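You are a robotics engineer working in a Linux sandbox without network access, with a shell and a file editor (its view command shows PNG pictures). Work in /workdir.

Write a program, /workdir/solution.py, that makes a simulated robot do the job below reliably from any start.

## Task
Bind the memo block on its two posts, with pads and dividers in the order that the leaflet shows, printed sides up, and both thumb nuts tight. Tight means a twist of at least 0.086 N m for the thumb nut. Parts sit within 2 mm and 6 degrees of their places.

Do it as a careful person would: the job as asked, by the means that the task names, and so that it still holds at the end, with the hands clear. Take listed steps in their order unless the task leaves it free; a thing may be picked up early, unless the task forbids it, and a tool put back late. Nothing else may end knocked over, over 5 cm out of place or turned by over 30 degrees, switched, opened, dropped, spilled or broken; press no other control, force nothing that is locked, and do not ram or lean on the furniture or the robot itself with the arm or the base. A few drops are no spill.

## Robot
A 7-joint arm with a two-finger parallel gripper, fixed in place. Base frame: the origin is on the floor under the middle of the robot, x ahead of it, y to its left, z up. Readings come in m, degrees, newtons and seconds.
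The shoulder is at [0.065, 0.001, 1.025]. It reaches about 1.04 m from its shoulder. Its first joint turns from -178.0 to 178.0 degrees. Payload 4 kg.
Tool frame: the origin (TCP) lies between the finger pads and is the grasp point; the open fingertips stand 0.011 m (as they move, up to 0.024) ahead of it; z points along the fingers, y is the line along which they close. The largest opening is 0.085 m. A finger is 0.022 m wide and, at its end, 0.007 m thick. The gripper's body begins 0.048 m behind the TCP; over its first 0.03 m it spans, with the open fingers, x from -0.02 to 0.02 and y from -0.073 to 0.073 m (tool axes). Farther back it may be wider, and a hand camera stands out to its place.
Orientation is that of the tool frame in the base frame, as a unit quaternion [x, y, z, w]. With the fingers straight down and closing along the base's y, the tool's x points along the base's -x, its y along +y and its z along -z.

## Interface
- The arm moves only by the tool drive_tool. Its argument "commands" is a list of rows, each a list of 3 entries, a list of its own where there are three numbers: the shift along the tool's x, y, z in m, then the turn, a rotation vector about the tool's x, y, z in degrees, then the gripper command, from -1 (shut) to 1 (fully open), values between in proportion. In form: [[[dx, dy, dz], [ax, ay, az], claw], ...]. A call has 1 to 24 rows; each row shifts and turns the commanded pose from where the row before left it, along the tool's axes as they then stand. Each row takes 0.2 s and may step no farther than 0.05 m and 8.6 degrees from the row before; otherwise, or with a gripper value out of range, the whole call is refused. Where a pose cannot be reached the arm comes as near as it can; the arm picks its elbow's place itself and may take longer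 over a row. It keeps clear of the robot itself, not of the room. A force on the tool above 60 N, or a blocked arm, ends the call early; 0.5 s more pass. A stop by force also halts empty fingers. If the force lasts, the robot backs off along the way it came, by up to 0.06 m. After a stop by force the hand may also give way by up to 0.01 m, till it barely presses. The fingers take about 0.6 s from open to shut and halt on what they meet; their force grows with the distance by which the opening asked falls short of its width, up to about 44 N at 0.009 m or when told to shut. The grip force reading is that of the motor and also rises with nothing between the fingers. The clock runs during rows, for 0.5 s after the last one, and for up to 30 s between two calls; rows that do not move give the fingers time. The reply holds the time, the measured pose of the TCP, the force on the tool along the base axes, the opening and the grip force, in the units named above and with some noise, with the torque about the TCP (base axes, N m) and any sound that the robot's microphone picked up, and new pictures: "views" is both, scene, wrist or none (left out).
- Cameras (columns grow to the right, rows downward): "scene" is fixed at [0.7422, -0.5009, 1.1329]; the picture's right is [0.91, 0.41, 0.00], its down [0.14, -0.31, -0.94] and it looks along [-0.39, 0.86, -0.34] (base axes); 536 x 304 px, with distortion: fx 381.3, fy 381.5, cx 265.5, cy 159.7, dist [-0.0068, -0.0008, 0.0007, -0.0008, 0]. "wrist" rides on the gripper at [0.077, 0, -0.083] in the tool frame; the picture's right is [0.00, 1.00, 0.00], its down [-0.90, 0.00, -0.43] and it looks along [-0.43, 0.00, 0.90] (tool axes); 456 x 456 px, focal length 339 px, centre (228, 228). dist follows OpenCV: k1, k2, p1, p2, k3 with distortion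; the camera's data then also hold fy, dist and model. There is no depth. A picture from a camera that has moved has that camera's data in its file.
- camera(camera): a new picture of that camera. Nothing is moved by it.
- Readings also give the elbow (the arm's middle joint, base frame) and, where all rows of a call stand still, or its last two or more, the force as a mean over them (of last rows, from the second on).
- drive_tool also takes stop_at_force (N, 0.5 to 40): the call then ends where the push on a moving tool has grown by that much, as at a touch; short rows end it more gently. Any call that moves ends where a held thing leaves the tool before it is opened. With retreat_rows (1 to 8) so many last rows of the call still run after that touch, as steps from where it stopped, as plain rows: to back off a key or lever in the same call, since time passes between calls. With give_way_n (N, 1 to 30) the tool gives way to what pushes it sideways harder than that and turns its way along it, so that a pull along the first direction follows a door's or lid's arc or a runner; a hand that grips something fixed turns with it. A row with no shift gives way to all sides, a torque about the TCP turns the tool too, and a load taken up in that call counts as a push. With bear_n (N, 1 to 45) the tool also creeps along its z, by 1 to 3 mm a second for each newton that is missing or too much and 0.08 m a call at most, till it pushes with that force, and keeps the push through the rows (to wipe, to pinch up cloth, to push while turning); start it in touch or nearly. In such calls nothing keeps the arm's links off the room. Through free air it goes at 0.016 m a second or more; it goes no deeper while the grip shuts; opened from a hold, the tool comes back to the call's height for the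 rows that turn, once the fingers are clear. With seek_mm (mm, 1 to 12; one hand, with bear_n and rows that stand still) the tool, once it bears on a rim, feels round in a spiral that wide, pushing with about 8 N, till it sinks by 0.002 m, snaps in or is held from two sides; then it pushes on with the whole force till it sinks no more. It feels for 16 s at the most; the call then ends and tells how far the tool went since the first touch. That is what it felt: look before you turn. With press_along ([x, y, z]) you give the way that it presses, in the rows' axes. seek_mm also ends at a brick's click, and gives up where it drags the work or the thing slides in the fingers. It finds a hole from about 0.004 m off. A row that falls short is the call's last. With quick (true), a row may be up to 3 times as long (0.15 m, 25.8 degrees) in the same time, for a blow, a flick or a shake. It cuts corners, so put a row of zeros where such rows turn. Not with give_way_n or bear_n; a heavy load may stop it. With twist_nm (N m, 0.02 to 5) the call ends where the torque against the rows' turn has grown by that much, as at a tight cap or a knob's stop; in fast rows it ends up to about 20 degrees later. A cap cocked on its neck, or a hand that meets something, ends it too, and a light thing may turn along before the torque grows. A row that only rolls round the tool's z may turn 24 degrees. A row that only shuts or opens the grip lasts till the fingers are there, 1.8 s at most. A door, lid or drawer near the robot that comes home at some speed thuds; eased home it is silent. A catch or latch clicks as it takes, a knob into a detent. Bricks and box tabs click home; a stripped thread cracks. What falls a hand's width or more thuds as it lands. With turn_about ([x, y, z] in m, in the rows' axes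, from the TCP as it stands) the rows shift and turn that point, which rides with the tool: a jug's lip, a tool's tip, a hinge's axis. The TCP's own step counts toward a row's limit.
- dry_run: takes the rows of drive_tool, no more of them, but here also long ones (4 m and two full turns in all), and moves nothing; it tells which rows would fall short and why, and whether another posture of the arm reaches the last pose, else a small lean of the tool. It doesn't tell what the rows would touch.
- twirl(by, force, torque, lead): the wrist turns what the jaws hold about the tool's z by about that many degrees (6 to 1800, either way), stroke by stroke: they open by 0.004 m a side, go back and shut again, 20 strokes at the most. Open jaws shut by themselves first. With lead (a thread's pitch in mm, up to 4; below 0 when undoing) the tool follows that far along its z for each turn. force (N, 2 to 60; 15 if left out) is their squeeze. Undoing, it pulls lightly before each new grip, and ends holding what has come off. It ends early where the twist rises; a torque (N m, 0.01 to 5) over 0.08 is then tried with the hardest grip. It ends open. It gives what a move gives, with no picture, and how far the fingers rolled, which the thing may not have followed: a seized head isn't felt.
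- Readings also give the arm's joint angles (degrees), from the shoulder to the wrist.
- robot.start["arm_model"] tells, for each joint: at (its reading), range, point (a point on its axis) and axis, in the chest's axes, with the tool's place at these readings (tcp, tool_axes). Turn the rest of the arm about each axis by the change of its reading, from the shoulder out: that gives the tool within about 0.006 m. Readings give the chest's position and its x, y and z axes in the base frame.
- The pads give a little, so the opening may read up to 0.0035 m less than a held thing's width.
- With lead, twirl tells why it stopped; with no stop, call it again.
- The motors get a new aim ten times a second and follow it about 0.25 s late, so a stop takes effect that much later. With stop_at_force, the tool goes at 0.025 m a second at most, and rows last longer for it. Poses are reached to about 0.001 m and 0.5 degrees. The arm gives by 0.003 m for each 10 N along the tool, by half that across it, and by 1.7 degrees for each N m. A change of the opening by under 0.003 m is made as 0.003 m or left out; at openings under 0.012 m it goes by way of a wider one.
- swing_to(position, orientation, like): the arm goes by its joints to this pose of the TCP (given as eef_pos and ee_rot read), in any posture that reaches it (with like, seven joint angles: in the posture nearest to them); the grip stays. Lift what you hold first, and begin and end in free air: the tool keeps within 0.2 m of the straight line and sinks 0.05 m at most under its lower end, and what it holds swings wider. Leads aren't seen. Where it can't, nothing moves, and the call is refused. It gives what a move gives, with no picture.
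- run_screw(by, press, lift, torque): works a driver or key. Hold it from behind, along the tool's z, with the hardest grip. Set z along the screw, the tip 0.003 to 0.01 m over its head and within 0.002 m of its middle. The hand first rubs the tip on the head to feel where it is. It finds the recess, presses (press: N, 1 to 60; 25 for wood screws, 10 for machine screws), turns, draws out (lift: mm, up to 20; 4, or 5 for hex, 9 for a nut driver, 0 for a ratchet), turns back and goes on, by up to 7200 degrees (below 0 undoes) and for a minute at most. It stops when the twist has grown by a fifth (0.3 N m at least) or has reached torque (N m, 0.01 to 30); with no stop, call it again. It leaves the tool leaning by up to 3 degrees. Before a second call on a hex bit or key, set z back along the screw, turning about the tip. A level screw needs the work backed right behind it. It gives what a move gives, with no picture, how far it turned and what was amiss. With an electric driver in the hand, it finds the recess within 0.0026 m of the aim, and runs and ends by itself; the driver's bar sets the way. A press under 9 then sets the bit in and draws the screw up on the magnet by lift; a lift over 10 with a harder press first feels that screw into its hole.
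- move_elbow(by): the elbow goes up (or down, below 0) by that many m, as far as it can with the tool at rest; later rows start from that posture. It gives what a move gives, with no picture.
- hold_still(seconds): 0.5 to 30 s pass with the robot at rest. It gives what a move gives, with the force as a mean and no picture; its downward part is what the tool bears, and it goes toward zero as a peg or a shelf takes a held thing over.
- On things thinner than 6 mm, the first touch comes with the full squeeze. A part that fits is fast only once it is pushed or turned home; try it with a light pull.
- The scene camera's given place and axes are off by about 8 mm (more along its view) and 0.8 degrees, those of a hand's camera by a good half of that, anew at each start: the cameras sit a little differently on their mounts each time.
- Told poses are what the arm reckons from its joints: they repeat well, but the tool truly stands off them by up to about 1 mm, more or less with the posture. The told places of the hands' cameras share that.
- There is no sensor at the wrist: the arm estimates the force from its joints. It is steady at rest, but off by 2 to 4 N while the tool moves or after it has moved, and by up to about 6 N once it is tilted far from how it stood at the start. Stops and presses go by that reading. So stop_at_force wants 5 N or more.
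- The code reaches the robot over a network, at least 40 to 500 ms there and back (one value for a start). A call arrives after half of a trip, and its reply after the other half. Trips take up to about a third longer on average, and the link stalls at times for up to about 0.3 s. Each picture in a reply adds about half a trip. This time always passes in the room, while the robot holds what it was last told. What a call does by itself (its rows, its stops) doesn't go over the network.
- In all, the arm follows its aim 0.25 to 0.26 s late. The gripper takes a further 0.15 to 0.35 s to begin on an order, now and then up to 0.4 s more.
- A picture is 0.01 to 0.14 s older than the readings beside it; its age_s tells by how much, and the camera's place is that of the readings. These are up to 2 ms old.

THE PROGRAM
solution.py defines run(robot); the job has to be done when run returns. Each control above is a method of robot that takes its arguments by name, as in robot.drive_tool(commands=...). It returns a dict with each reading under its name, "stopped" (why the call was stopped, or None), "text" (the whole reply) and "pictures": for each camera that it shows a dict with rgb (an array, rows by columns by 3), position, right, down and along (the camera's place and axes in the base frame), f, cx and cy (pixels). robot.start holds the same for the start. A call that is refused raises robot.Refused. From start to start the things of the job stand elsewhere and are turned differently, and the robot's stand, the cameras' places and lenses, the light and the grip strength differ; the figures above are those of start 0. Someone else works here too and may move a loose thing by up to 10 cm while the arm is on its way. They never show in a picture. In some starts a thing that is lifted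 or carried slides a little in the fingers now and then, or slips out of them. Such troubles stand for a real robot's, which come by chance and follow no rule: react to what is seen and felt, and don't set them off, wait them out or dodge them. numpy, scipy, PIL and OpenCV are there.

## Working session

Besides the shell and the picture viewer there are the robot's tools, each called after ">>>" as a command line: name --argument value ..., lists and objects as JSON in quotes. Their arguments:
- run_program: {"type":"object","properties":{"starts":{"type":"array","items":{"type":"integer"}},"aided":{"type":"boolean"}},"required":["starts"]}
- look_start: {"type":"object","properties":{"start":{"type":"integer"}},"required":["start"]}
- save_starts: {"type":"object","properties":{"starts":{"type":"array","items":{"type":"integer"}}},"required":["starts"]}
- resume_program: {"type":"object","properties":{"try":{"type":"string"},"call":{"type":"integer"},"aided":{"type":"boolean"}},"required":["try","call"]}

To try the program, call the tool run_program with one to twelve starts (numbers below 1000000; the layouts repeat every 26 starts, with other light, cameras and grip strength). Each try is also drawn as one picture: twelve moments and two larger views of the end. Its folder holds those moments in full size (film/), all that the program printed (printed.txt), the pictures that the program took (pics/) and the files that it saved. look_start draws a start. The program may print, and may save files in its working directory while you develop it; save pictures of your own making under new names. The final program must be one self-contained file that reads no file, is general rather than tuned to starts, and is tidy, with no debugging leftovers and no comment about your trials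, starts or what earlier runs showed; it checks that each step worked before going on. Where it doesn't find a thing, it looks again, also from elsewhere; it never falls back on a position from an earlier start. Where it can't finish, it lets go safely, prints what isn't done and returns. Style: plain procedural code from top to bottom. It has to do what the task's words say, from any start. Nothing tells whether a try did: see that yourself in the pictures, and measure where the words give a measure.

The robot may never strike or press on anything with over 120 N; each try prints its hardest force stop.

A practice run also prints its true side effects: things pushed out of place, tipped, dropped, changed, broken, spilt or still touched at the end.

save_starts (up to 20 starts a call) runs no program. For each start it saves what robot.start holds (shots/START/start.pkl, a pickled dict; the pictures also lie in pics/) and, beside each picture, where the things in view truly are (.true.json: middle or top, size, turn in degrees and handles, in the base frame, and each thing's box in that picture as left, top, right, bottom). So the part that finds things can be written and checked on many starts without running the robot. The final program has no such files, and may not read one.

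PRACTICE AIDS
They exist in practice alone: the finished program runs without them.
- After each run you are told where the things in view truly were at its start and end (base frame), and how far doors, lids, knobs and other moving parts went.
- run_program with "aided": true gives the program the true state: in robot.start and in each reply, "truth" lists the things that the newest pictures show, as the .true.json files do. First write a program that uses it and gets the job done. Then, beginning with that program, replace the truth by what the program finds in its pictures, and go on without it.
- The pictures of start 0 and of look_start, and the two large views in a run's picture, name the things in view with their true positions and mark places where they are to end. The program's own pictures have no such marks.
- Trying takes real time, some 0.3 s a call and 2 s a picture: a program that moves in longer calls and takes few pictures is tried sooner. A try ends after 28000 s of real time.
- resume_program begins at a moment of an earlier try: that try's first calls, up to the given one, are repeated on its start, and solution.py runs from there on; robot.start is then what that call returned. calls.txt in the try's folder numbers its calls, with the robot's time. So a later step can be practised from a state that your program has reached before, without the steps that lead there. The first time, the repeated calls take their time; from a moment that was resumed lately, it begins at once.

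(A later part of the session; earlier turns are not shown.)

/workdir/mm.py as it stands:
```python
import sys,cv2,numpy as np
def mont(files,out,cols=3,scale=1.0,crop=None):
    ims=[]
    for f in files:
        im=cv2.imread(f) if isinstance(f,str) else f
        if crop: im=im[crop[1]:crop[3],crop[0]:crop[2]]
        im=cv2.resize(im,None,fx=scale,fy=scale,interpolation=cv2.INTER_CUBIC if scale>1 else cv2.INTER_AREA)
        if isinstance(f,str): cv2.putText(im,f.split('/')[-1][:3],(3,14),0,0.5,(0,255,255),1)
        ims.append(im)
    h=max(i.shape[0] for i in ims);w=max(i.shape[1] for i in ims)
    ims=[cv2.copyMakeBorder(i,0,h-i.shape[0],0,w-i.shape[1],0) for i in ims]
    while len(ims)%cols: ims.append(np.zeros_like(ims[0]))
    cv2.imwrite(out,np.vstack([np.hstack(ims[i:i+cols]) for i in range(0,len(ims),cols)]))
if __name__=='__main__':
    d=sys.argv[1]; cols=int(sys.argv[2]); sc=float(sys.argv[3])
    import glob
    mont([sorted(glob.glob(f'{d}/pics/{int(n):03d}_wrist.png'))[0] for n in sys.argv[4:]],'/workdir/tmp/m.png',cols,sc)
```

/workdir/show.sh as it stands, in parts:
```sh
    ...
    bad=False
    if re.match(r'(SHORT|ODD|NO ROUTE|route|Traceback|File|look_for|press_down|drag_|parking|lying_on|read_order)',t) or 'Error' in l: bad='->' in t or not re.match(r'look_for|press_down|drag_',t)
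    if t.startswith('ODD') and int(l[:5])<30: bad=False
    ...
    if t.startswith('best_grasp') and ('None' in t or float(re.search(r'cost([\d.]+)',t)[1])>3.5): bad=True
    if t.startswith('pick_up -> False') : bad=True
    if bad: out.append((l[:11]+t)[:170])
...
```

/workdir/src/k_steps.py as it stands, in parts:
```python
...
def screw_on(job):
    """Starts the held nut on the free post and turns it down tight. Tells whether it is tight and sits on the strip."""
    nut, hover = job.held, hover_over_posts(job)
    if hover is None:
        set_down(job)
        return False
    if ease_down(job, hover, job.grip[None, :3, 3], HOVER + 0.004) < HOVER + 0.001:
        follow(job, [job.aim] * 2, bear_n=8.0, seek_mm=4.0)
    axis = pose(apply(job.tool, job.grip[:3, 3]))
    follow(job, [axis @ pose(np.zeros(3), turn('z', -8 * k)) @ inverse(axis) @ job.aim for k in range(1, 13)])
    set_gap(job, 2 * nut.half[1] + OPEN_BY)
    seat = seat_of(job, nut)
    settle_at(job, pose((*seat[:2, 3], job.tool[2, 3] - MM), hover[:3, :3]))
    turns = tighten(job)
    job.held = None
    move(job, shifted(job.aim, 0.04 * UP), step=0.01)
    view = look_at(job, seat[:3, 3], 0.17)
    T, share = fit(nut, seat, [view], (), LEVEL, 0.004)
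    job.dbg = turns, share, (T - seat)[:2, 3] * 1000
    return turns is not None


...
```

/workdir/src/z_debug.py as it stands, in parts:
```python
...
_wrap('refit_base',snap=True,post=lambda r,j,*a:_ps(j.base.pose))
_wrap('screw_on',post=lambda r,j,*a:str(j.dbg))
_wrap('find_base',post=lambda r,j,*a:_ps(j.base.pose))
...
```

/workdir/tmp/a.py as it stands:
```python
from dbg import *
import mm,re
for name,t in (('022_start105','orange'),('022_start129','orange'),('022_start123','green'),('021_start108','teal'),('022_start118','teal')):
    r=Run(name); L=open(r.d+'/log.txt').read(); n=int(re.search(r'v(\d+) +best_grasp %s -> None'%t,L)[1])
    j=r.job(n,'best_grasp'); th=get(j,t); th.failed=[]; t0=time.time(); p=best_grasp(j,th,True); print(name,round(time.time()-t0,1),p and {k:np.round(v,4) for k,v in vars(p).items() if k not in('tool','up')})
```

```bash
cd /workdir && sed -i 's/np.round(v,4)/round(float(v),4)/' tmp/a.py; python3 - < tmp/a.py
```

```text
022_start105 0.2 {'width': 0.0653, 'depth': 0.0055, 'cost': 8.8558, 'square': 0.0, 'spin': 0.0, 'lean': 46.0, 'shift': 0.0, 'skew': 28.0, 'roll': -0.0, 'direct': 0.0}
022_start129 0.5 {'width': 0.0597, 'depth': 0.0052, 'cost': 8.4947, 'square': 0.0, 'spin': 0.0, 'lean': 38.0, 'shift': 0.0, 'skew': -20.0, 'roll': -8.0, 'direct': 0.0}
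022_start123 0.9 {'width': 0.0597, 'depth': 0.0041, 'cost': 8.3652, 'square': 0.0, 'spin': 180.0, 'lean': 14.0, 'shift': 0.0, 'skew': 20.0, 'roll': -0.0, 'direct': 0.0}
021_start108 1.5 {'width': 0.052, 'depth': 0.0008, 'cost': 9.6684, 'square': 0.0, 'spin': 180.0, 'lean': 14.0, 'shift': -0.012, 'skew': 0.0, 'roll': 16.0, 'direct': 0.0}
022_start118 0.2 None
```

>>> run_program --starts '[105,108,109,112,113,116,118,123,129]'

```text
start 105: the program ran to its end; ended at 1208 s after 630 calls; force stops 0; side effects: none; picture: runs/023_start105/film.png
truly, at the start (base frame, m): memo block base middle [0.453, 0.47, 0.773], turned 84.0 degrees; blue paper pad middle [0.334, 0.578, 0.755], turned -45.0 degrees; purple tab divider middle [0.695, 0.31, 0.754], turned -42.0 degrees; green paper pad middle [0.087, 0.645, 0.75], turned -57.0 degrees; teal tab divider middle [0.397, 0.64, 0.754], turned -45.0 degrees; yellow paper pad middle [0.566, 0.366, 0.742], turned -75.0 degrees; red tab divider middle [0.267, 0.51, 0.754], turned -45.0 degrees; orange paper pad middle [0.33, 0.779, 0.75], turned -11.0 degrees; white tab divider middle [0.807, 0.21, 0.754], turned -42.0 degrees; pink paper pad middle [0.221, 0.554, 0.757], turned 99.0 degrees; floral memo cover middle [0.792, 0.055, 0.749], turned 142.0 degrees; brass binding strip middle [0.688, 0.076, 0.754], turned -42.0 degrees; thumb nut middle [0.592, 0.094, 0.748], turned 3.0 degrees; thumb nut middle [0.466, 0.301, 0.746], turned 152.0 degrees; pad board middle [0.281, 0.631, 0.746], turned -45.0 degrees
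truly, at the end (base frame, m): memo block base middle [0.452, 0.47, 0.773], turned 85.0 degrees; blue paper pad middle [0.451, 0.47, 0.768], turned 85.0 degrees; purple tab divider middle [0.454, 0.47, 0.771], turned 85.0 degrees; green paper pad middle [0.45, 0.47, 0.774], turned 85.0 degrees; teal tab divider middle [0.454, 0.47, 0.777], turned 85.0 degrees; yellow paper pad middle [0.45, 0.47, 0.78], turned 86.0 degrees; red tab divider middle [0.454, 0.47, 0.783], turned 86.0 degrees; orange paper pad middle [0.45, 0.47, 0.786], turned 85.0 degrees; white tab divider middle [0.454, 0.47, 0.789], turned 85.0 degrees; pink paper pad middle [0.449, 0.47, 0.792], turned 85.0 degrees; floral memo cover middle [0.45, 0.47, 0.796], turned 85.0 degrees; brass binding strip middle [0.433, 0.472, 0.798], turned 86.0 degrees; thumb nut middle [0.436, 0.507, 0.806], turned 34.0 degrees; thumb nut middle [0.43, 0.435, 0.806], turned 144.0 degrees
stack 11 nuts 2 views 114 cpu 57

start 108: the program ran to its end; ended at 1279 s after 694 calls; force stops 0; side effects: none; picture: runs/023_start108/film.png
truly, at the start (base frame, m): memo block base middle [0.383, 0.407, 0.773], turned 120.0 degrees; blue paper pad middle [0.135, 0.458, 0.757], turned 71.0 degrees; purple tab divider middle [0.61, 0.267, 0.754], turned -46.0 degrees; green paper pad middle [0.26, 0.551, 0.756], turned -82.0 degrees; teal tab divider middle [0.292, 0.595, 0.754], turned -46.0 degrees; yellow paper pad middle [0.582, 0.044, 0.757], turned -168.0 degrees; red tab divider middle [0.16, 0.467, 0.754], turned -46.0 degrees; orange paper pad middle [0.238, 0.766, 0.746], turned 68.0 degrees; white tab divider middle [0.714, 0.16, 0.754], turned -41.0 degrees; pink paper pad middle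 [0.048, 0.699, 0.75], turned -56.0 degrees; floral memo cover middle [0.755, 0.208, 0.75], turned 158.0 degrees; brass binding strip middle [0.583, 0.035, 0.754], turned -47.0 degrees; thumb nut middle [0.353, 0.276, 0.746], turned 153.0 degrees; thumb nut middle [0.466, 0.32, 0.746], turned 5.0 degrees; pad board middle [0.177, 0.588, 0.746], turned -46.0 degrees; memo block leaflet middle [0.568, 0.569, 0.873], turned -45.0 degrees
truly, at the end (base frame, m): memo block base middle [0.382, 0.407, 0.773], turned 120.0 degrees; blue paper pad middle [0.38, 0.405, 0.768], turned 121.0 degrees; purple tab divider middle [0.384, 0.408, 0.771], turned 120.0 degrees; green paper pad middle [0.381, 0.406, 0.774], turned 121.0 degrees; teal tab divider middle [0.385, 0.407, 0.777], turned 120.0 degrees; yellow paper pad middle [0.381, 0.406, 0.78], turned 120.0 degrees; red tab divider middle [0.385, 0.407, 0.783], turned 120.0 degrees; orange paper pad middle [0.381, 0.405, 0.786], turned 121.0 degrees; white tab divider middle [0.384, 0.408, 0.789], turned 121.0 degrees; pink paper pad middle [0.381, 0.406, 0.792], turned 120.0 degrees; floral memo cover middle [0.381, 0.406, 0.796], turned 120.0 degrees; brass binding strip middle [0.366, 0.397, 0.798], turned 120.0 degrees; thumb nut middle [0.384, 0.366, 0.806], turned 137.0 degrees; thumb nut middle [0.348, 0.428, 0.806], turned 5.0 degrees; memo block leaflet middle [0.568, 0.569, 0.873], turned -45.0 degrees
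stack 11 nuts 2 views 122 cpu 58

start 109: the program ran to its end; ended at 1320 s after 768 calls; force stops 0; side effects: none; picture: runs/023_start109/film.png
truly, at the start (base frame, m): memo block base middle [0.375, 0.285, 0.773], turned 3.0 degrees; blue paper pad middle [0.201, 0.334, 0.751], turned -129.0 degrees; purple tab divider middle [0.574, 0.237, 0.754], turned -46.0 degrees; green paper pad middle [0.025, 0.597, 0.75], turned 15.0 degrees; teal tab divider middle [0.291, 0.534, 0.754], turned -45.0 degrees; yellow paper pad middle [0.597, -0.053, 0.751], turned -160.0 degrees; red tab divider middle [0.161, 0.404, 0.754], turned -45.0 degrees; orange paper pad middle [0.329, 0.717, 0.742], turned -86.0 degrees; white tab divider middle [0.679, 0.13, 0.754], turned -46.0 degrees; pink paper pad middle [0.287, 0.523, 0.757], turned 168.0 degrees; floral memo cover middle [0.538, 0.012, 0.756], turned -151.0 degrees; brass binding strip middle [0.549, 0.004, 0.754], turned -46.0 degrees; thumb nut middle [0.498, 0.334, 0.746], turned -64.0 degrees; thumb nut middle [0.495, 0.171, 0.752], turned -129.0 degrees; pad board middle [0.175, 0.525, 0.746], turned -45.0 degrees; memo block leaflet middle [0.576, 0.48, 0.873], turned -45.0 degrees
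truly, at the end (base frame, m): memo block base middle [0.376, 0.285, 0.773], turned 3.0 degrees; blue paper pad middle [0.375, 0.287, 0.768], turned 3.0 degrees; purple tab divider middle [0.376, 0.283, 0.771], turned 3.0 degrees; green paper pad middle [0.376, 0.287, 0.774], turned 3.0 degrees; teal tab divider middle [0.376, 0.283, 0.777], turned 3.0 degrees; yellow paper pad middle [0.375, 0.287, 0.78], turned 2.0 degrees; red tab divider middle [0.376, 0.282, 0.783], turned 3.0 degrees; orange paper pad middle [0.376, 0.287, 0.786], turned 3.0 degrees; white tab divider middle [0.375, 0.283, 0.789], turned 2.0 degrees; pink paper pad middle [0.375, 0.287, 0.792], turned 3.0 degrees; floral memo cover middle [0.375, 0.287, 0.796], turned 3.0 degrees; brass binding strip middle [0.375, 0.304, 0.798], turned 3.0 degrees; thumb nut middle [0.339, 0.302, 0.806], turned -72.0 degrees; thumb nut middle [0.411, 0.305, 0.806], turned -132.0 degrees; memo block leaflet middle [0.576, 0.48, 0.873], turned -45.0 degrees
stack 11 nuts 2 views 126 cpu 75

start 112: the program ran to its end; ended at 1459 s after 742 calls; force stops 0; side effects: none; picture: runs/023_start112/film.png
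truly, at the start (base frame, m): memo block base middle [0.477, 0.356, 0.773], turned -143.0 degrees; blue paper pad middle [0.207, 0.692, 0.754], turned -125.0 degrees; purple tab divider middle [0.672, 0.253, 0.754], turned -44.0 degrees; green paper pad middle [0.161, 0.531, 0.754], turned 132.0 degrees; teal tab divider middle [0.366, 0.586, 0.754], turned -39.0 degrees; yellow paper pad middle [0.621, 0.231, 0.756], turned -6.0 degrees; red tab divider middle [0.25, 0.444, 0.754], turned -40.0 degrees; orange paper pad middle [0.324, 0.653, 0.756], turned 22.0 degrees; white tab divider middle [0.779, 0.148, 0.754], turned -44.0 degrees; pink paper pad middle [0.297, 0.376, 0.75], turned -140.0 degrees; floral memo cover middle [0.733, -0.011, 0.749], turned 97.0 degrees; brass binding strip middle [0.653, 0.019, 0.754], turned -44.0 degrees; thumb nut middle [0.578, 0.428, 0.746], turned -7.0 degrees; thumb nut middle [0.929, 0.237, 0.746], turned 95.0 degrees; cover board middle [0.664, 0.137, 0.746], turned -44.0 degrees
truly, at the end (base frame, m): memo block base middle [0.478, 0.356, 0.773], turned -143.0 degrees; blue paper pad middle [0.48, 0.354, 0.768], turned -143.0 degrees; purple tab divider middle [0.477, 0.357, 0.771], turned -143.0 degrees; green paper pad middle [0.48, 0.354, 0.774], turned -143.0 degrees; teal tab divider middle [0.477, 0.357, 0.777], turned -143.0 degrees; yellow paper pad middle [0.479, 0.353, 0.78], turned -142.0 degrees; red tab divider middle [0.477, 0.357, 0.783], turned -143.0 degrees; orange paper pad middle [0.48, 0.354, 0.786], turned -143.0 degrees; white tab divider middle [0.477, 0.357, 0.789], turned -142.0 degrees; pink paper pad middle [0.48, 0.354, 0.792], turned -143.0 degrees; floral memo cover middle [0.479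, 0.355, 0.796], turned -143.0 degrees; brass binding strip middle [0.49, 0.341, 0.798], turned 37.0 degrees; thumb nut middle [0.518, 0.362, 0.806], turned 26.0 degrees; thumb nut middle [0.461, 0.319, 0.806], turned 39.0 degrees
stack 11 nuts 2 views 126 cpu 64

start 113: the program ran to its end; ended at 137 s after 63 calls; force stops 0; side effects: none; picture: runs/023_start113/film.png
truly, at the start (base frame, m): memo block base middle [0.458, 0.417, 0.773], turned 8.0 degrees; blue paper pad middle [0.276, 0.738, 0.747], turned -161.0 degrees; purple tab divider middle [0.64, 0.326, 0.754], turned -45.0 degrees; green paper pad middle [0.027, 0.62, 0.752], turned 150.0 degrees; teal tab divider middle [0.33, 0.593, 0.754], turned -49.0 degrees; yellow paper pad middle [0.781, 0.36, 0.742], turned 95.0 degrees; red tab divider middle [0.192, 0.472, 0.754], turned -49.0 degrees; orange paper pad middle [0.21, 0.467, 0.757], turned 135.0 degrees; white tab divider middle [0.746, 0.22, 0.754], turned -45.0 degrees; pink paper pad middle [0.141, 0.662, 0.754], turned -36.0 degrees; floral memo cover middle [0.567, 0.312, 0.753], turned 143.0 degrees; brass binding strip middle [0.619, 0.093, 0.754], turned -45.0 degrees; thumb nut middle [0.571, 0.046, 0.746], turned -124.0 degrees; thumb nut middle [0.396, 0.301, 0.746], turned -5.0 degrees; cover board middle [0.631, 0.211, 0.746], turned -45.0 degrees
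truly, at the end (base frame, m): memo block base middle [0.458, 0.417, 0.773], turned 8.0 degrees; blue paper pad middle [0.276, 0.738, 0.747], turned -161.0 degrees; purple tab divider middle [0.64, 0.326, 0.754], turned -45.0 degrees; green paper pad middle [0.027, 0.62, 0.752], turned 150.0 degrees; teal tab divider middle [0.33, 0.593, 0.754], turned -49.0 degrees; yellow paper pad middle [0.781, 0.36, 0.742], turned 95.0 degrees; red tab divider middle [0.192, 0.472, 0.754], turned -49.0 degrees; orange paper pad middle [0.21, 0.467, 0.757], turned 135.0 degrees; white tab divider middle [0.746, 0.22, 0.754], turned -45.0 degrees; pink paper pad middle [0.141, 0.662, 0.754], turned -36.0 degrees; floral memo cover middle [0.567, 0.312, 0.753], turned 143.0 degrees; brass binding strip middle [0.619, 0.093, 0.754], turned -45.0 degrees; thumb nut middle [0.571, 0.046, 0.746], turned -124.0 degrees; thumb nut middle [0.396, 0.301, 0.746], turned -5.0 degrees; memo block leaflet middle [0.592, 0.609, 0.873], turned -46.0 degrees; cover board middle [0.631, 0.211, 0.746], turned -45.0 degrees
Not done: the leaflet or the base was not found.
stack 0 nuts 0 views 27 cpu 15

start 116: the program ran to its end; ended at 1040 s after 692 calls; force stops 0; side effects: bind nut is still touched; picture: runs/023_start116/film.png
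truly, at the start (base frame, m): memo block base middle [0.555, 0.416, 0.773], turned -24.0 degrees; blue paper pad middle [0.345, 0.845, 0.742], turned 110.0 degrees; purple tab divider middle [0.711, 0.326, 0.754], turned -45.0 degrees; green paper pad middle [0.089, 0.676, 0.752], turned 160.0 degrees; teal tab divider middle [0.376, 0.636, 0.754], turned -49.0 degrees; yellow paper pad middle [0.793, 0.296, 0.754], turned 123.0 degrees; red tab divider middle [0.238, 0.515, 0.754], turned -49.0 degrees; orange paper pad middle [0.459, 0.537, 0.742], turned -168.0 degrees; white tab divider middle [0.816, 0.22, 0.754], turned -46.0 degrees; pink paper pad middle [0.328, 0.459, 0.751], turned 145.0 degrees; floral memo cover middle [0.778, 0.028, 0.745], turned -160.0 degrees; brass binding strip middle [0.689, 0.092, 0.754], turned -45.0 degrees; thumb nut middle [0.515, 0.202, 0.75], turned 30.0 degrees; thumb nut middle [0.492, 0.267, 0.746], turned 98.0 degrees
truly, at the end (base frame, m): memo block base middle [0.555, 0.416, 0.773], turned -24.0 degrees; blue paper pad middle [0.556, 0.418, 0.768], turned -25.0 degrees; purple tab divider middle [0.554, 0.415, 0.771], turned -24.0 degrees; green paper pad middle [0.556, 0.418, 0.774], turned -24.0 degrees; teal tab divider middle [0.554, 0.414, 0.777], turned -24.0 degrees; yellow paper pad middle [0.556, 0.418, 0.78], turned -24.0 degrees; red tab divider middle [0.555, 0.414, 0.783], turned -24.0 degrees; orange paper pad middle [0.556, 0.418, 0.786], turned -24.0 degrees; white tab divider middle [0.555, 0.414, 0.789], turned -24.0 degrees; pink paper pad middle [0.555, 0.418, 0.792], turned -24.0 degrees; floral memo cover middle [0.555, 0.418, 0.796], turned -24.0 degrees; brass binding strip middle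 [0.563, 0.434, 0.798], turned -25.0 degrees; thumb nut middle [0.516, 0.202, 0.78], turned 33.0 degrees; cover board middle [0.702, 0.211, 0.746], turned -45.0 degrees; memo block leaflet middle [0.677, 0.608, 0.873], turned -45.0 degrees
olding(job):
                        ~~~~~~~~~~^^^^^^^^^^^^^^^^^^^^^^^^^^^^
  File "solution.py", line 1493, in g
    e=post(r,*a) if post else ''
      ~~~~^^^^^^
  File "solution.py", line 1508, in <lambda>
    _wrap('refit_held',snap=True,post=lambda r,j,*a:_ps(j.grip)+' '+_st(j)+' sh%.2f %.2f'%getattr(j,'dbg',(0,0)))
                                                                           ~~~~~~~~~~~~~~^~~~~~~~~~~~~~~~~~~~~~~
TypeError: not all arguments converted during string formatting

stack 11 nuts 1 views 125 cpu 73

start 118: the program ran to its end; ended at 1062 s after 600 calls; force stops 0; side effects: none; picture: runs/023_start118/film.png
truly, at the start (base frame, m): memo block base middle [0.593, 0.428, 0.773], turned -46.0 degrees; blue paper pad middle [0.467, 0.487, 0.742], turned 50.0 degrees; purple tab divider middle [0.764, 0.283, 0.754], turned -46.0 degrees; green paper pad middle [0.151, 0.643, 0.753], turned -126.0 degrees; teal tab divider middle [0.407, 0.575, 0.754], turned -52.0 degrees; yellow paper pad middle [0.523, 0.305, 0.742], turned 38.0 degrees; red tab divider middle [0.261, 0.461, 0.759], turned -52.0 degrees; orange paper pad middle [0.309, 0.773, 0.749], turned 166.0 degrees; white tab divider middle [0.869, 0.175, 0.754], turned -46.0 degrees; pink paper pad middle [0.22, 0.469, 0.754], turned -141.0 degrees; floral memo cover middle [0.749, 0.03, 0.756], turned -145.0 degrees; brass binding strip middle [0.74, 0.05, 0.754], turned -46.0 degrees; thumb nut middle [0.376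, 0.389, 0.746], turned -116.0 degrees; thumb nut middle [0.617, 0.07, 0.746], turned 85.0 degrees; pad board middle [0.291, 0.58, 0.746], turned -52.0 degrees
truly, at the end (base frame, m): memo block base middle [0.593, 0.428, 0.773], turned -46.0 degrees; blue paper pad middle [0.594, 0.43, 0.768], turned -46.0 degrees; purple tab divider middle [0.591, 0.426, 0.771], turned -46.0 degrees; green paper pad middle [0.595, 0.429, 0.774], turned -45.0 degrees; teal tab divider middle [0.591, 0.426, 0.777], turned -46.0 degrees; yellow paper pad middle [0.594, 0.43, 0.78], turned -46.0 degrees; red tab divider middle [0.592, 0.426, 0.783], turned -46.0 degrees; orange paper pad middle [0.504, 0.338, 0.742], turned -90.0 degrees; white tab divider middle [0.869, 0.175, 0.754], turned -46.0 degrees; pink paper pad middle [0.433, 0.34, 0.742], turned -90.0 degrees; floral memo cover middle [0.749, 0.03, 0.756], turned -145.0 degrees; brass binding strip middle [0.74, 0.05, 0.754], turned -46.0 degrees; thumb nut middle [0.376, 0.389, 0.746], turned -116.0 degrees; thumb nut middle [0.617, 0.07, 0.746], turned 85.0 degrees
Not done: orange, white, pink, cover, strip, nut, nut
stack 6 nuts 0 views 99 cpu 80

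start 123: the program ran to its end; ended at 1406 s after 901 calls; force stops 0; side effects: none; picture: runs/023_start123/film.png
truly, at the start (base frame, m): memo block base middle [0.411, 0.363, 0.773], turned -75.0 degrees; blue paper pad middle [0.286, 0.508, 0.754], turned -88.0 degrees; purple tab divider middle [0.568, 0.243, 0.754], turned -46.0 degrees; green paper pad middle [0.068, 0.449, 0.753], turned 111.0 degrees; teal tab divider middle [0.246, 0.573, 0.754], turned -49.0 degrees; yellow paper pad middle [0.477, 0.046, 0.753], turned 53.0 degrees; red tab divider middle [0.106, 0.452, 0.758], turned -49.0 degrees; orange paper pad middle [0.207, 0.667, 0.754], turned -105.0 degrees; white tab divider middle [0.672, 0.135, 0.754], turned -46.0 degrees; pink paper pad middle [0.22, 0.33, 0.742], turned 111.0 degrees; floral memo cover middle [0.68, 0.058, 0.754], turned -35.0 degrees; brass binding strip middle [0.542, 0.01, 0.754], turned -46.0 degrees; thumb nut middle [0.734, 0.264, 0.746], turned 128.0 degrees; thumb nut middle [0.382, 0.07, 0.746], turned 37.0 degrees; pad board middle [0.13, 0.572, 0.746], turned -49.0 degrees
truly, at the end (base frame, m): memo block base middle [0.411, 0.363, 0.773], turned -75.0 degrees; blue paper pad middle [0.412, 0.364, 0.768], turned -75.0 degrees; purple tab divider middle [0.409, 0.363, 0.771], turned -75.0 degrees; green paper pad middle [0.412, 0.364, 0.774], turned -75.0 degrees; teal tab divider middle [0.174, 0.516, 0.747], turned -135.0 degrees; yellow paper pad middle [0.477, 0.046, 0.753], turned 53.0 degrees; red tab divider middle [0.089, 0.448, 0.754], turned -48.0 degrees; orange paper pad middle [0.28, 0.451, 0.742], turned -135.0 degrees; white tab divider middle [0.672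, 0.135, 0.754], turned -46.0 degrees; pink paper pad middle [0.22, 0.33, 0.742], turned 111.0 degrees; floral memo cover middle [0.68, 0.058, 0.754], turned -35.0 degrees; brass binding strip middle [0.542, 0.01, 0.754], turned -46.0 degrees; thumb nut middle [0.734, 0.264, 0.746], turned 128.0 degrees; thumb nut middle [0.382, 0.07, 0.746], turned 37.0 degrees; memo block leaflet middle [0.572, 0.503, 0.873], turned -44.0 degrees; cover board middle [0.556, 0.128, 0.746], turned -46.0 degrees
Not done: teal, yellow, red, orange, white, pink, cover, strip, nut, nut
stack 3 nuts 0 views 290 cpu 124

start 129: the program ran to its end; ended at 1557 s after 699 calls; force stops 0; side effects: none; picture: runs/023_start129/film.png
truly, at the start (base frame, m): memo block base middle [0.472, 0.457, 0.773], turned -19.0 degrees; blue paper pad middle [0.378, 0.306, 0.742], turned 139.0 degrees; purple tab divider middle [0.637, 0.304, 0.754], turned -46.0 degrees; green paper pad middle [0.339, 0.565, 0.757], turned 109.0 degrees; teal tab divider middle [0.35, 0.584, 0.754], turned -46.0 degrees; yellow paper pad middle [0.588, 0.288, 0.754], turned 72.0 degrees; red tab divider middle [0.218, 0.455, 0.754], turned -46.0 degrees; orange paper pad middle [0.26, 0.743, 0.751], turned 159.0 degrees; white tab divider middle [0.742, 0.197, 0.754], turned -46.0 degrees; pink paper pad middle [0.132, 0.681, 0.752], turned -32.0 degrees; floral memo cover middle [0.681, 0.269, 0.756], turned -72.0 degrees; brass binding strip middle [0.614, 0.071, 0.754], turned -46.0 degrees; thumb nut middle [0.528, 0.104, 0.752], turned -161.0 degrees; thumb nut middle [0.877, 0.259, 0.746], turned 40.0 degrees; pad board middle [0.234, 0.576, 0.746], turned -46.0 degrees
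truly, at the end (base frame, m): memo block base middle [0.473, 0.458, 0.773], turned -20.0 degrees; blue paper pad middle [0.474, 0.461, 0.768], turned -20.0 degrees; purple tab divider middle [0.473, 0.457, 0.771], turned -20.0 degrees; green paper pad middle [0.474, 0.461, 0.774], turned -20.0 degrees; teal tab divider middle [0.472, 0.457, 0.777], turned -20.0 degrees; yellow paper pad middle [0.474, 0.461, 0.78], turned -20.0 degrees; red tab divider middle [0.473, 0.457, 0.783], turned -20.0 degrees; orange paper pad middle [0.474, 0.461, 0.786], turned -20.0 degrees; white tab divider middle [0.473, 0.456, 0.789], turned -20.0 degrees; pink paper pad middle [0.474, 0.461, 0.792], turned -19.0 degrees; floral memo cover middle [0.474, 0.461, 0.796], turned -19.0 degrees; brass binding strip middle [0.48, 0.475, 0.798], turned -20.0 degrees; thumb nut middle [0.446, 0.489, 0.806], turned -166.0 degrees; thumb nut middle [0.514, 0.464, 0.806], turned 34.0 degrees
stack 11 nuts 2 views 116 cpu 57
```

```bash
cd /workdir && sed -i "s/job.dbg = turns/job.dbg2 = turns/" src/k_steps.py; sed -i "s/str(j.dbg))/str(getattr(j,'dbg2','')))/" src/z_debug.py; sed -i "s/|lying_on|/|/; s/|parking|/|/; s/if t.startswith('pick_up -> False') : bad=True/pass/" show.sh; sed -n 7,12p runs/023_start113/log.txt | cut -c1-140; tail -32 runs/023_start116/log.txt | head -8| cut -c1-170; grep -n "orange" runs/023_start118/log.txt | cut -c1-160 | head -14; N=16 ./show.sh 123
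```

```text
   28 v6    find_base [   ] -> True (456.7 413.7 766.0 y7.7 t0.0)
   46 v9    find_base [] -> True (298.2 538.4 766.0 y131.2 t0.0)
   46 v9    find_base [] -> True (458.4 415.3 766.0 y7.9 t0.0)
   46 v9    find_base [] -> True (460.1 415.9 766.0 y7.9 t0.0)
   46 v9    calibrate_at_base [   ] -> False mount [ 2.73  1.28 10.73] [-0.23 -0.29  0.13] table 740.0 base (460.1 415.9 766.0 y7.9 t0.0)
   46 v9   take_stock -> False 
 1022 v122 pick_up -> False gap32.7 F0
 1022 v122 pick_up nut True
 1024 v123  best_grasp nut -> plan(spin15 lean0 shift0 depth9.5 cost0.0 roll-6 direct) (515.8 202.0 766.4 y2.9 t0.0) sh0.94
 1027 v124  best_grasp nut -> plan(spin15 lean0 shift0 depth8.0 cost0.0 roll5 direct) (516.8 202.2 753.4 y13.4 t0.0) sh0.65
 1036 v124  feel  -> 0.01m  z769.1
 1040 v125 Traceback (most recent call last):
  File "solution.py", line 1528, in run
    try: _run(R())
125:  558 v56  pick_up orange True
126:  563 v57   best_grasp orange -> plan(skew28/-12 spin180 lean54 shift-33 depth2.8 cost12.6 roll-72 INDIRECT) (309.5 773.2 749.7 y165.7 t16.3) sh0.99
127:  571 v58   best_grasp orange -> plan(skew28/-12 spin180 lean54 shift-33 depth2.2 cost13.2 roll-73 INDIRECT) (309.5 773.3 749.8 y165.8 t15.0) sh0.99
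132:  589 v59   parking_pose orange -> None 
135:  596 v59  pick_up orange True
136:  600 v60   best_grasp orange -> plan(skew20/-8 spin180 lean54 shift0 depth4.2 cost9.3 roll-67 INDIRECT) (311.7 765.6 751.5 y178.6 t16.9) sh0.97
137:  606 v61   best_grasp orange -> plan(skew20/-8 spin180 lean54 shift0 depth4.4 cost9.3 roll-67 INDIRECT) (311.9 765.8 751.7 y178.6 t17.0) sh0.99
142:  626 v62   parking_pose orange -> None 
145:  633 v62  pick_up orange True
146:  637 v63   best_grasp orange -> plan(skew20/-8 spin180 lean38 shift0 depth4.6 cost8.4 roll-52 INDIRECT) (312.9 765.8 751.9 y-171.1 t17.1) sh0.99
147:  642 v64   best_grasp orange -> plan(skew12/-12 spin180 lean38 shift7 depth4.0 cost8.3 roll-63 INDIRECT) (313.0 765.8 752.0 y-171.1 t16.8) sh0.95
152:  664 v65   parking_pose orange -> None 
155:  671 v65  pick_up orange True
156:  674 v66   best_grasp orange -> plan(skew0/-12 spin180 lean54 shift0 depth4.1 cost7.9 roll-72 INDIRECT) (314.3 767.4 751.8 y-164.8 t17.7) sh0.99
== runs/023_start123
  163 v24  best_grasp green -> plan(skew20/0 spin180 lean14 shift0 depth3.8 cost8.5 roll-154 INDIRECT) (66.8 448.6 755.1 y111.5 t15.4) sh0.95
  172 v25  best_grasp green -> plan(skew20/0 spin180 lean14 shift0 depth3.7 cost8.6 roll-153 INDIRECT) (67.4 448.7 755.9 y111.6 t14.0) sh0.75
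  190 v25  SHORT clock: 189.7|eef_pos: [0.0647, 0.4467, 0.777]|ee_rot: [0.892, -0.42, 0.156, -0.062]|contact_force: [1.3, -1.6, 0.9]|mean force: [1.32, -1.59, 0.92]|ft wa
  199 v26  look_for -> True
  202 v27  best_grasp green -> plan(spin180 lean14 shift16 depth2.7 cost4.8 roll-159 direct) (46.3 439.6 750.0 y130.4 t16.3) sh0.71
  208 v27  SHORT clock: 207.9|eef_pos: [0.0254, 0.4397, 0.8026]|ee_rot: [0.91, -0.377, 0.15, -0.083]|contact_force: [0.2, -1.9, 1.1]|mean force: [0.22, -1.93, 1.14]|ft wa
  210 v27  SHORT clock: 209.7|eef_pos: [0.0254, 0.4396, 0.8025]|ee_rot: [0.91, -0.377, 0.15, -0.083]|contact_force: [0.3, -1.9, 1.1]|mean force: [0.24, -1.94, 1.12]|ft wa
  217 v27  SHORT clock: 216.6|eef_pos: [0.0785, 0.4175, 0.8443]|ee_rot: [0.887, -0.429, 0.148, -0.079]|contact_force: [-0.4, -1.5, 2.2]|mean force: [-0.34, -1.61, 2.15 wa
  221 v28  best_grasp green -> plan(spin180 lean14 shift0 depth2.5 cost4.4 roll-158 direct) (46.3 439.8 750.2 y130.4 t16.3) sh0.64
  227 v28  SHORT clock: 226.9|eef_pos: [0.035, 0.4277, 0.8042]|ee_rot: [0.915, -0.367, 0.15, -0.079]|contact_force: [0.8, -1.5, 1.9]|mean force: [0.79, -1.41, 1.8]|ft_ wa
  229 v28  SHORT clock: 228.7|eef_pos: [0.035, 0.4277, 0.8042]|ee_rot: [0.915, -0.367, 0.15, -0.079]|contact_force: [0.7, -1.5, 1.8]|mean force: [0.81, -1.43, 1.79]|ft wa
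  235 v28  SHORT clock: 235.3|eef_pos: [0.0862, 0.4078, 0.8438]|ee_rot: [0.886, -0.432, 0.148, -0.076]|contact_force: [1.1, -0.5, 0.1]|mean force: [1.09, -0.43, -0.03] wa
  253 v31  ODD [24.3, 32.3, -84.1, 112.9, 37.1, 52.7, -6.6] bend 44 roll 34
  254 v32  look_for -> True
  258 v33  best_grasp green -> plan(skew20/0 spin0 lean14 shift38 depth3.1 cost8.7 roll58 INDIRECT) (46.6 440.3 749.7 y130.7 t13.5) sh0.94
  263 v34  best_grasp green -> plan(skew28/0 spin0 lean14 shift33 depth4.0 cost8.3 roll67 INDIRECT) (46.8 440.4 749.9 y130.7 t12.4) sh0.86 
..307
```

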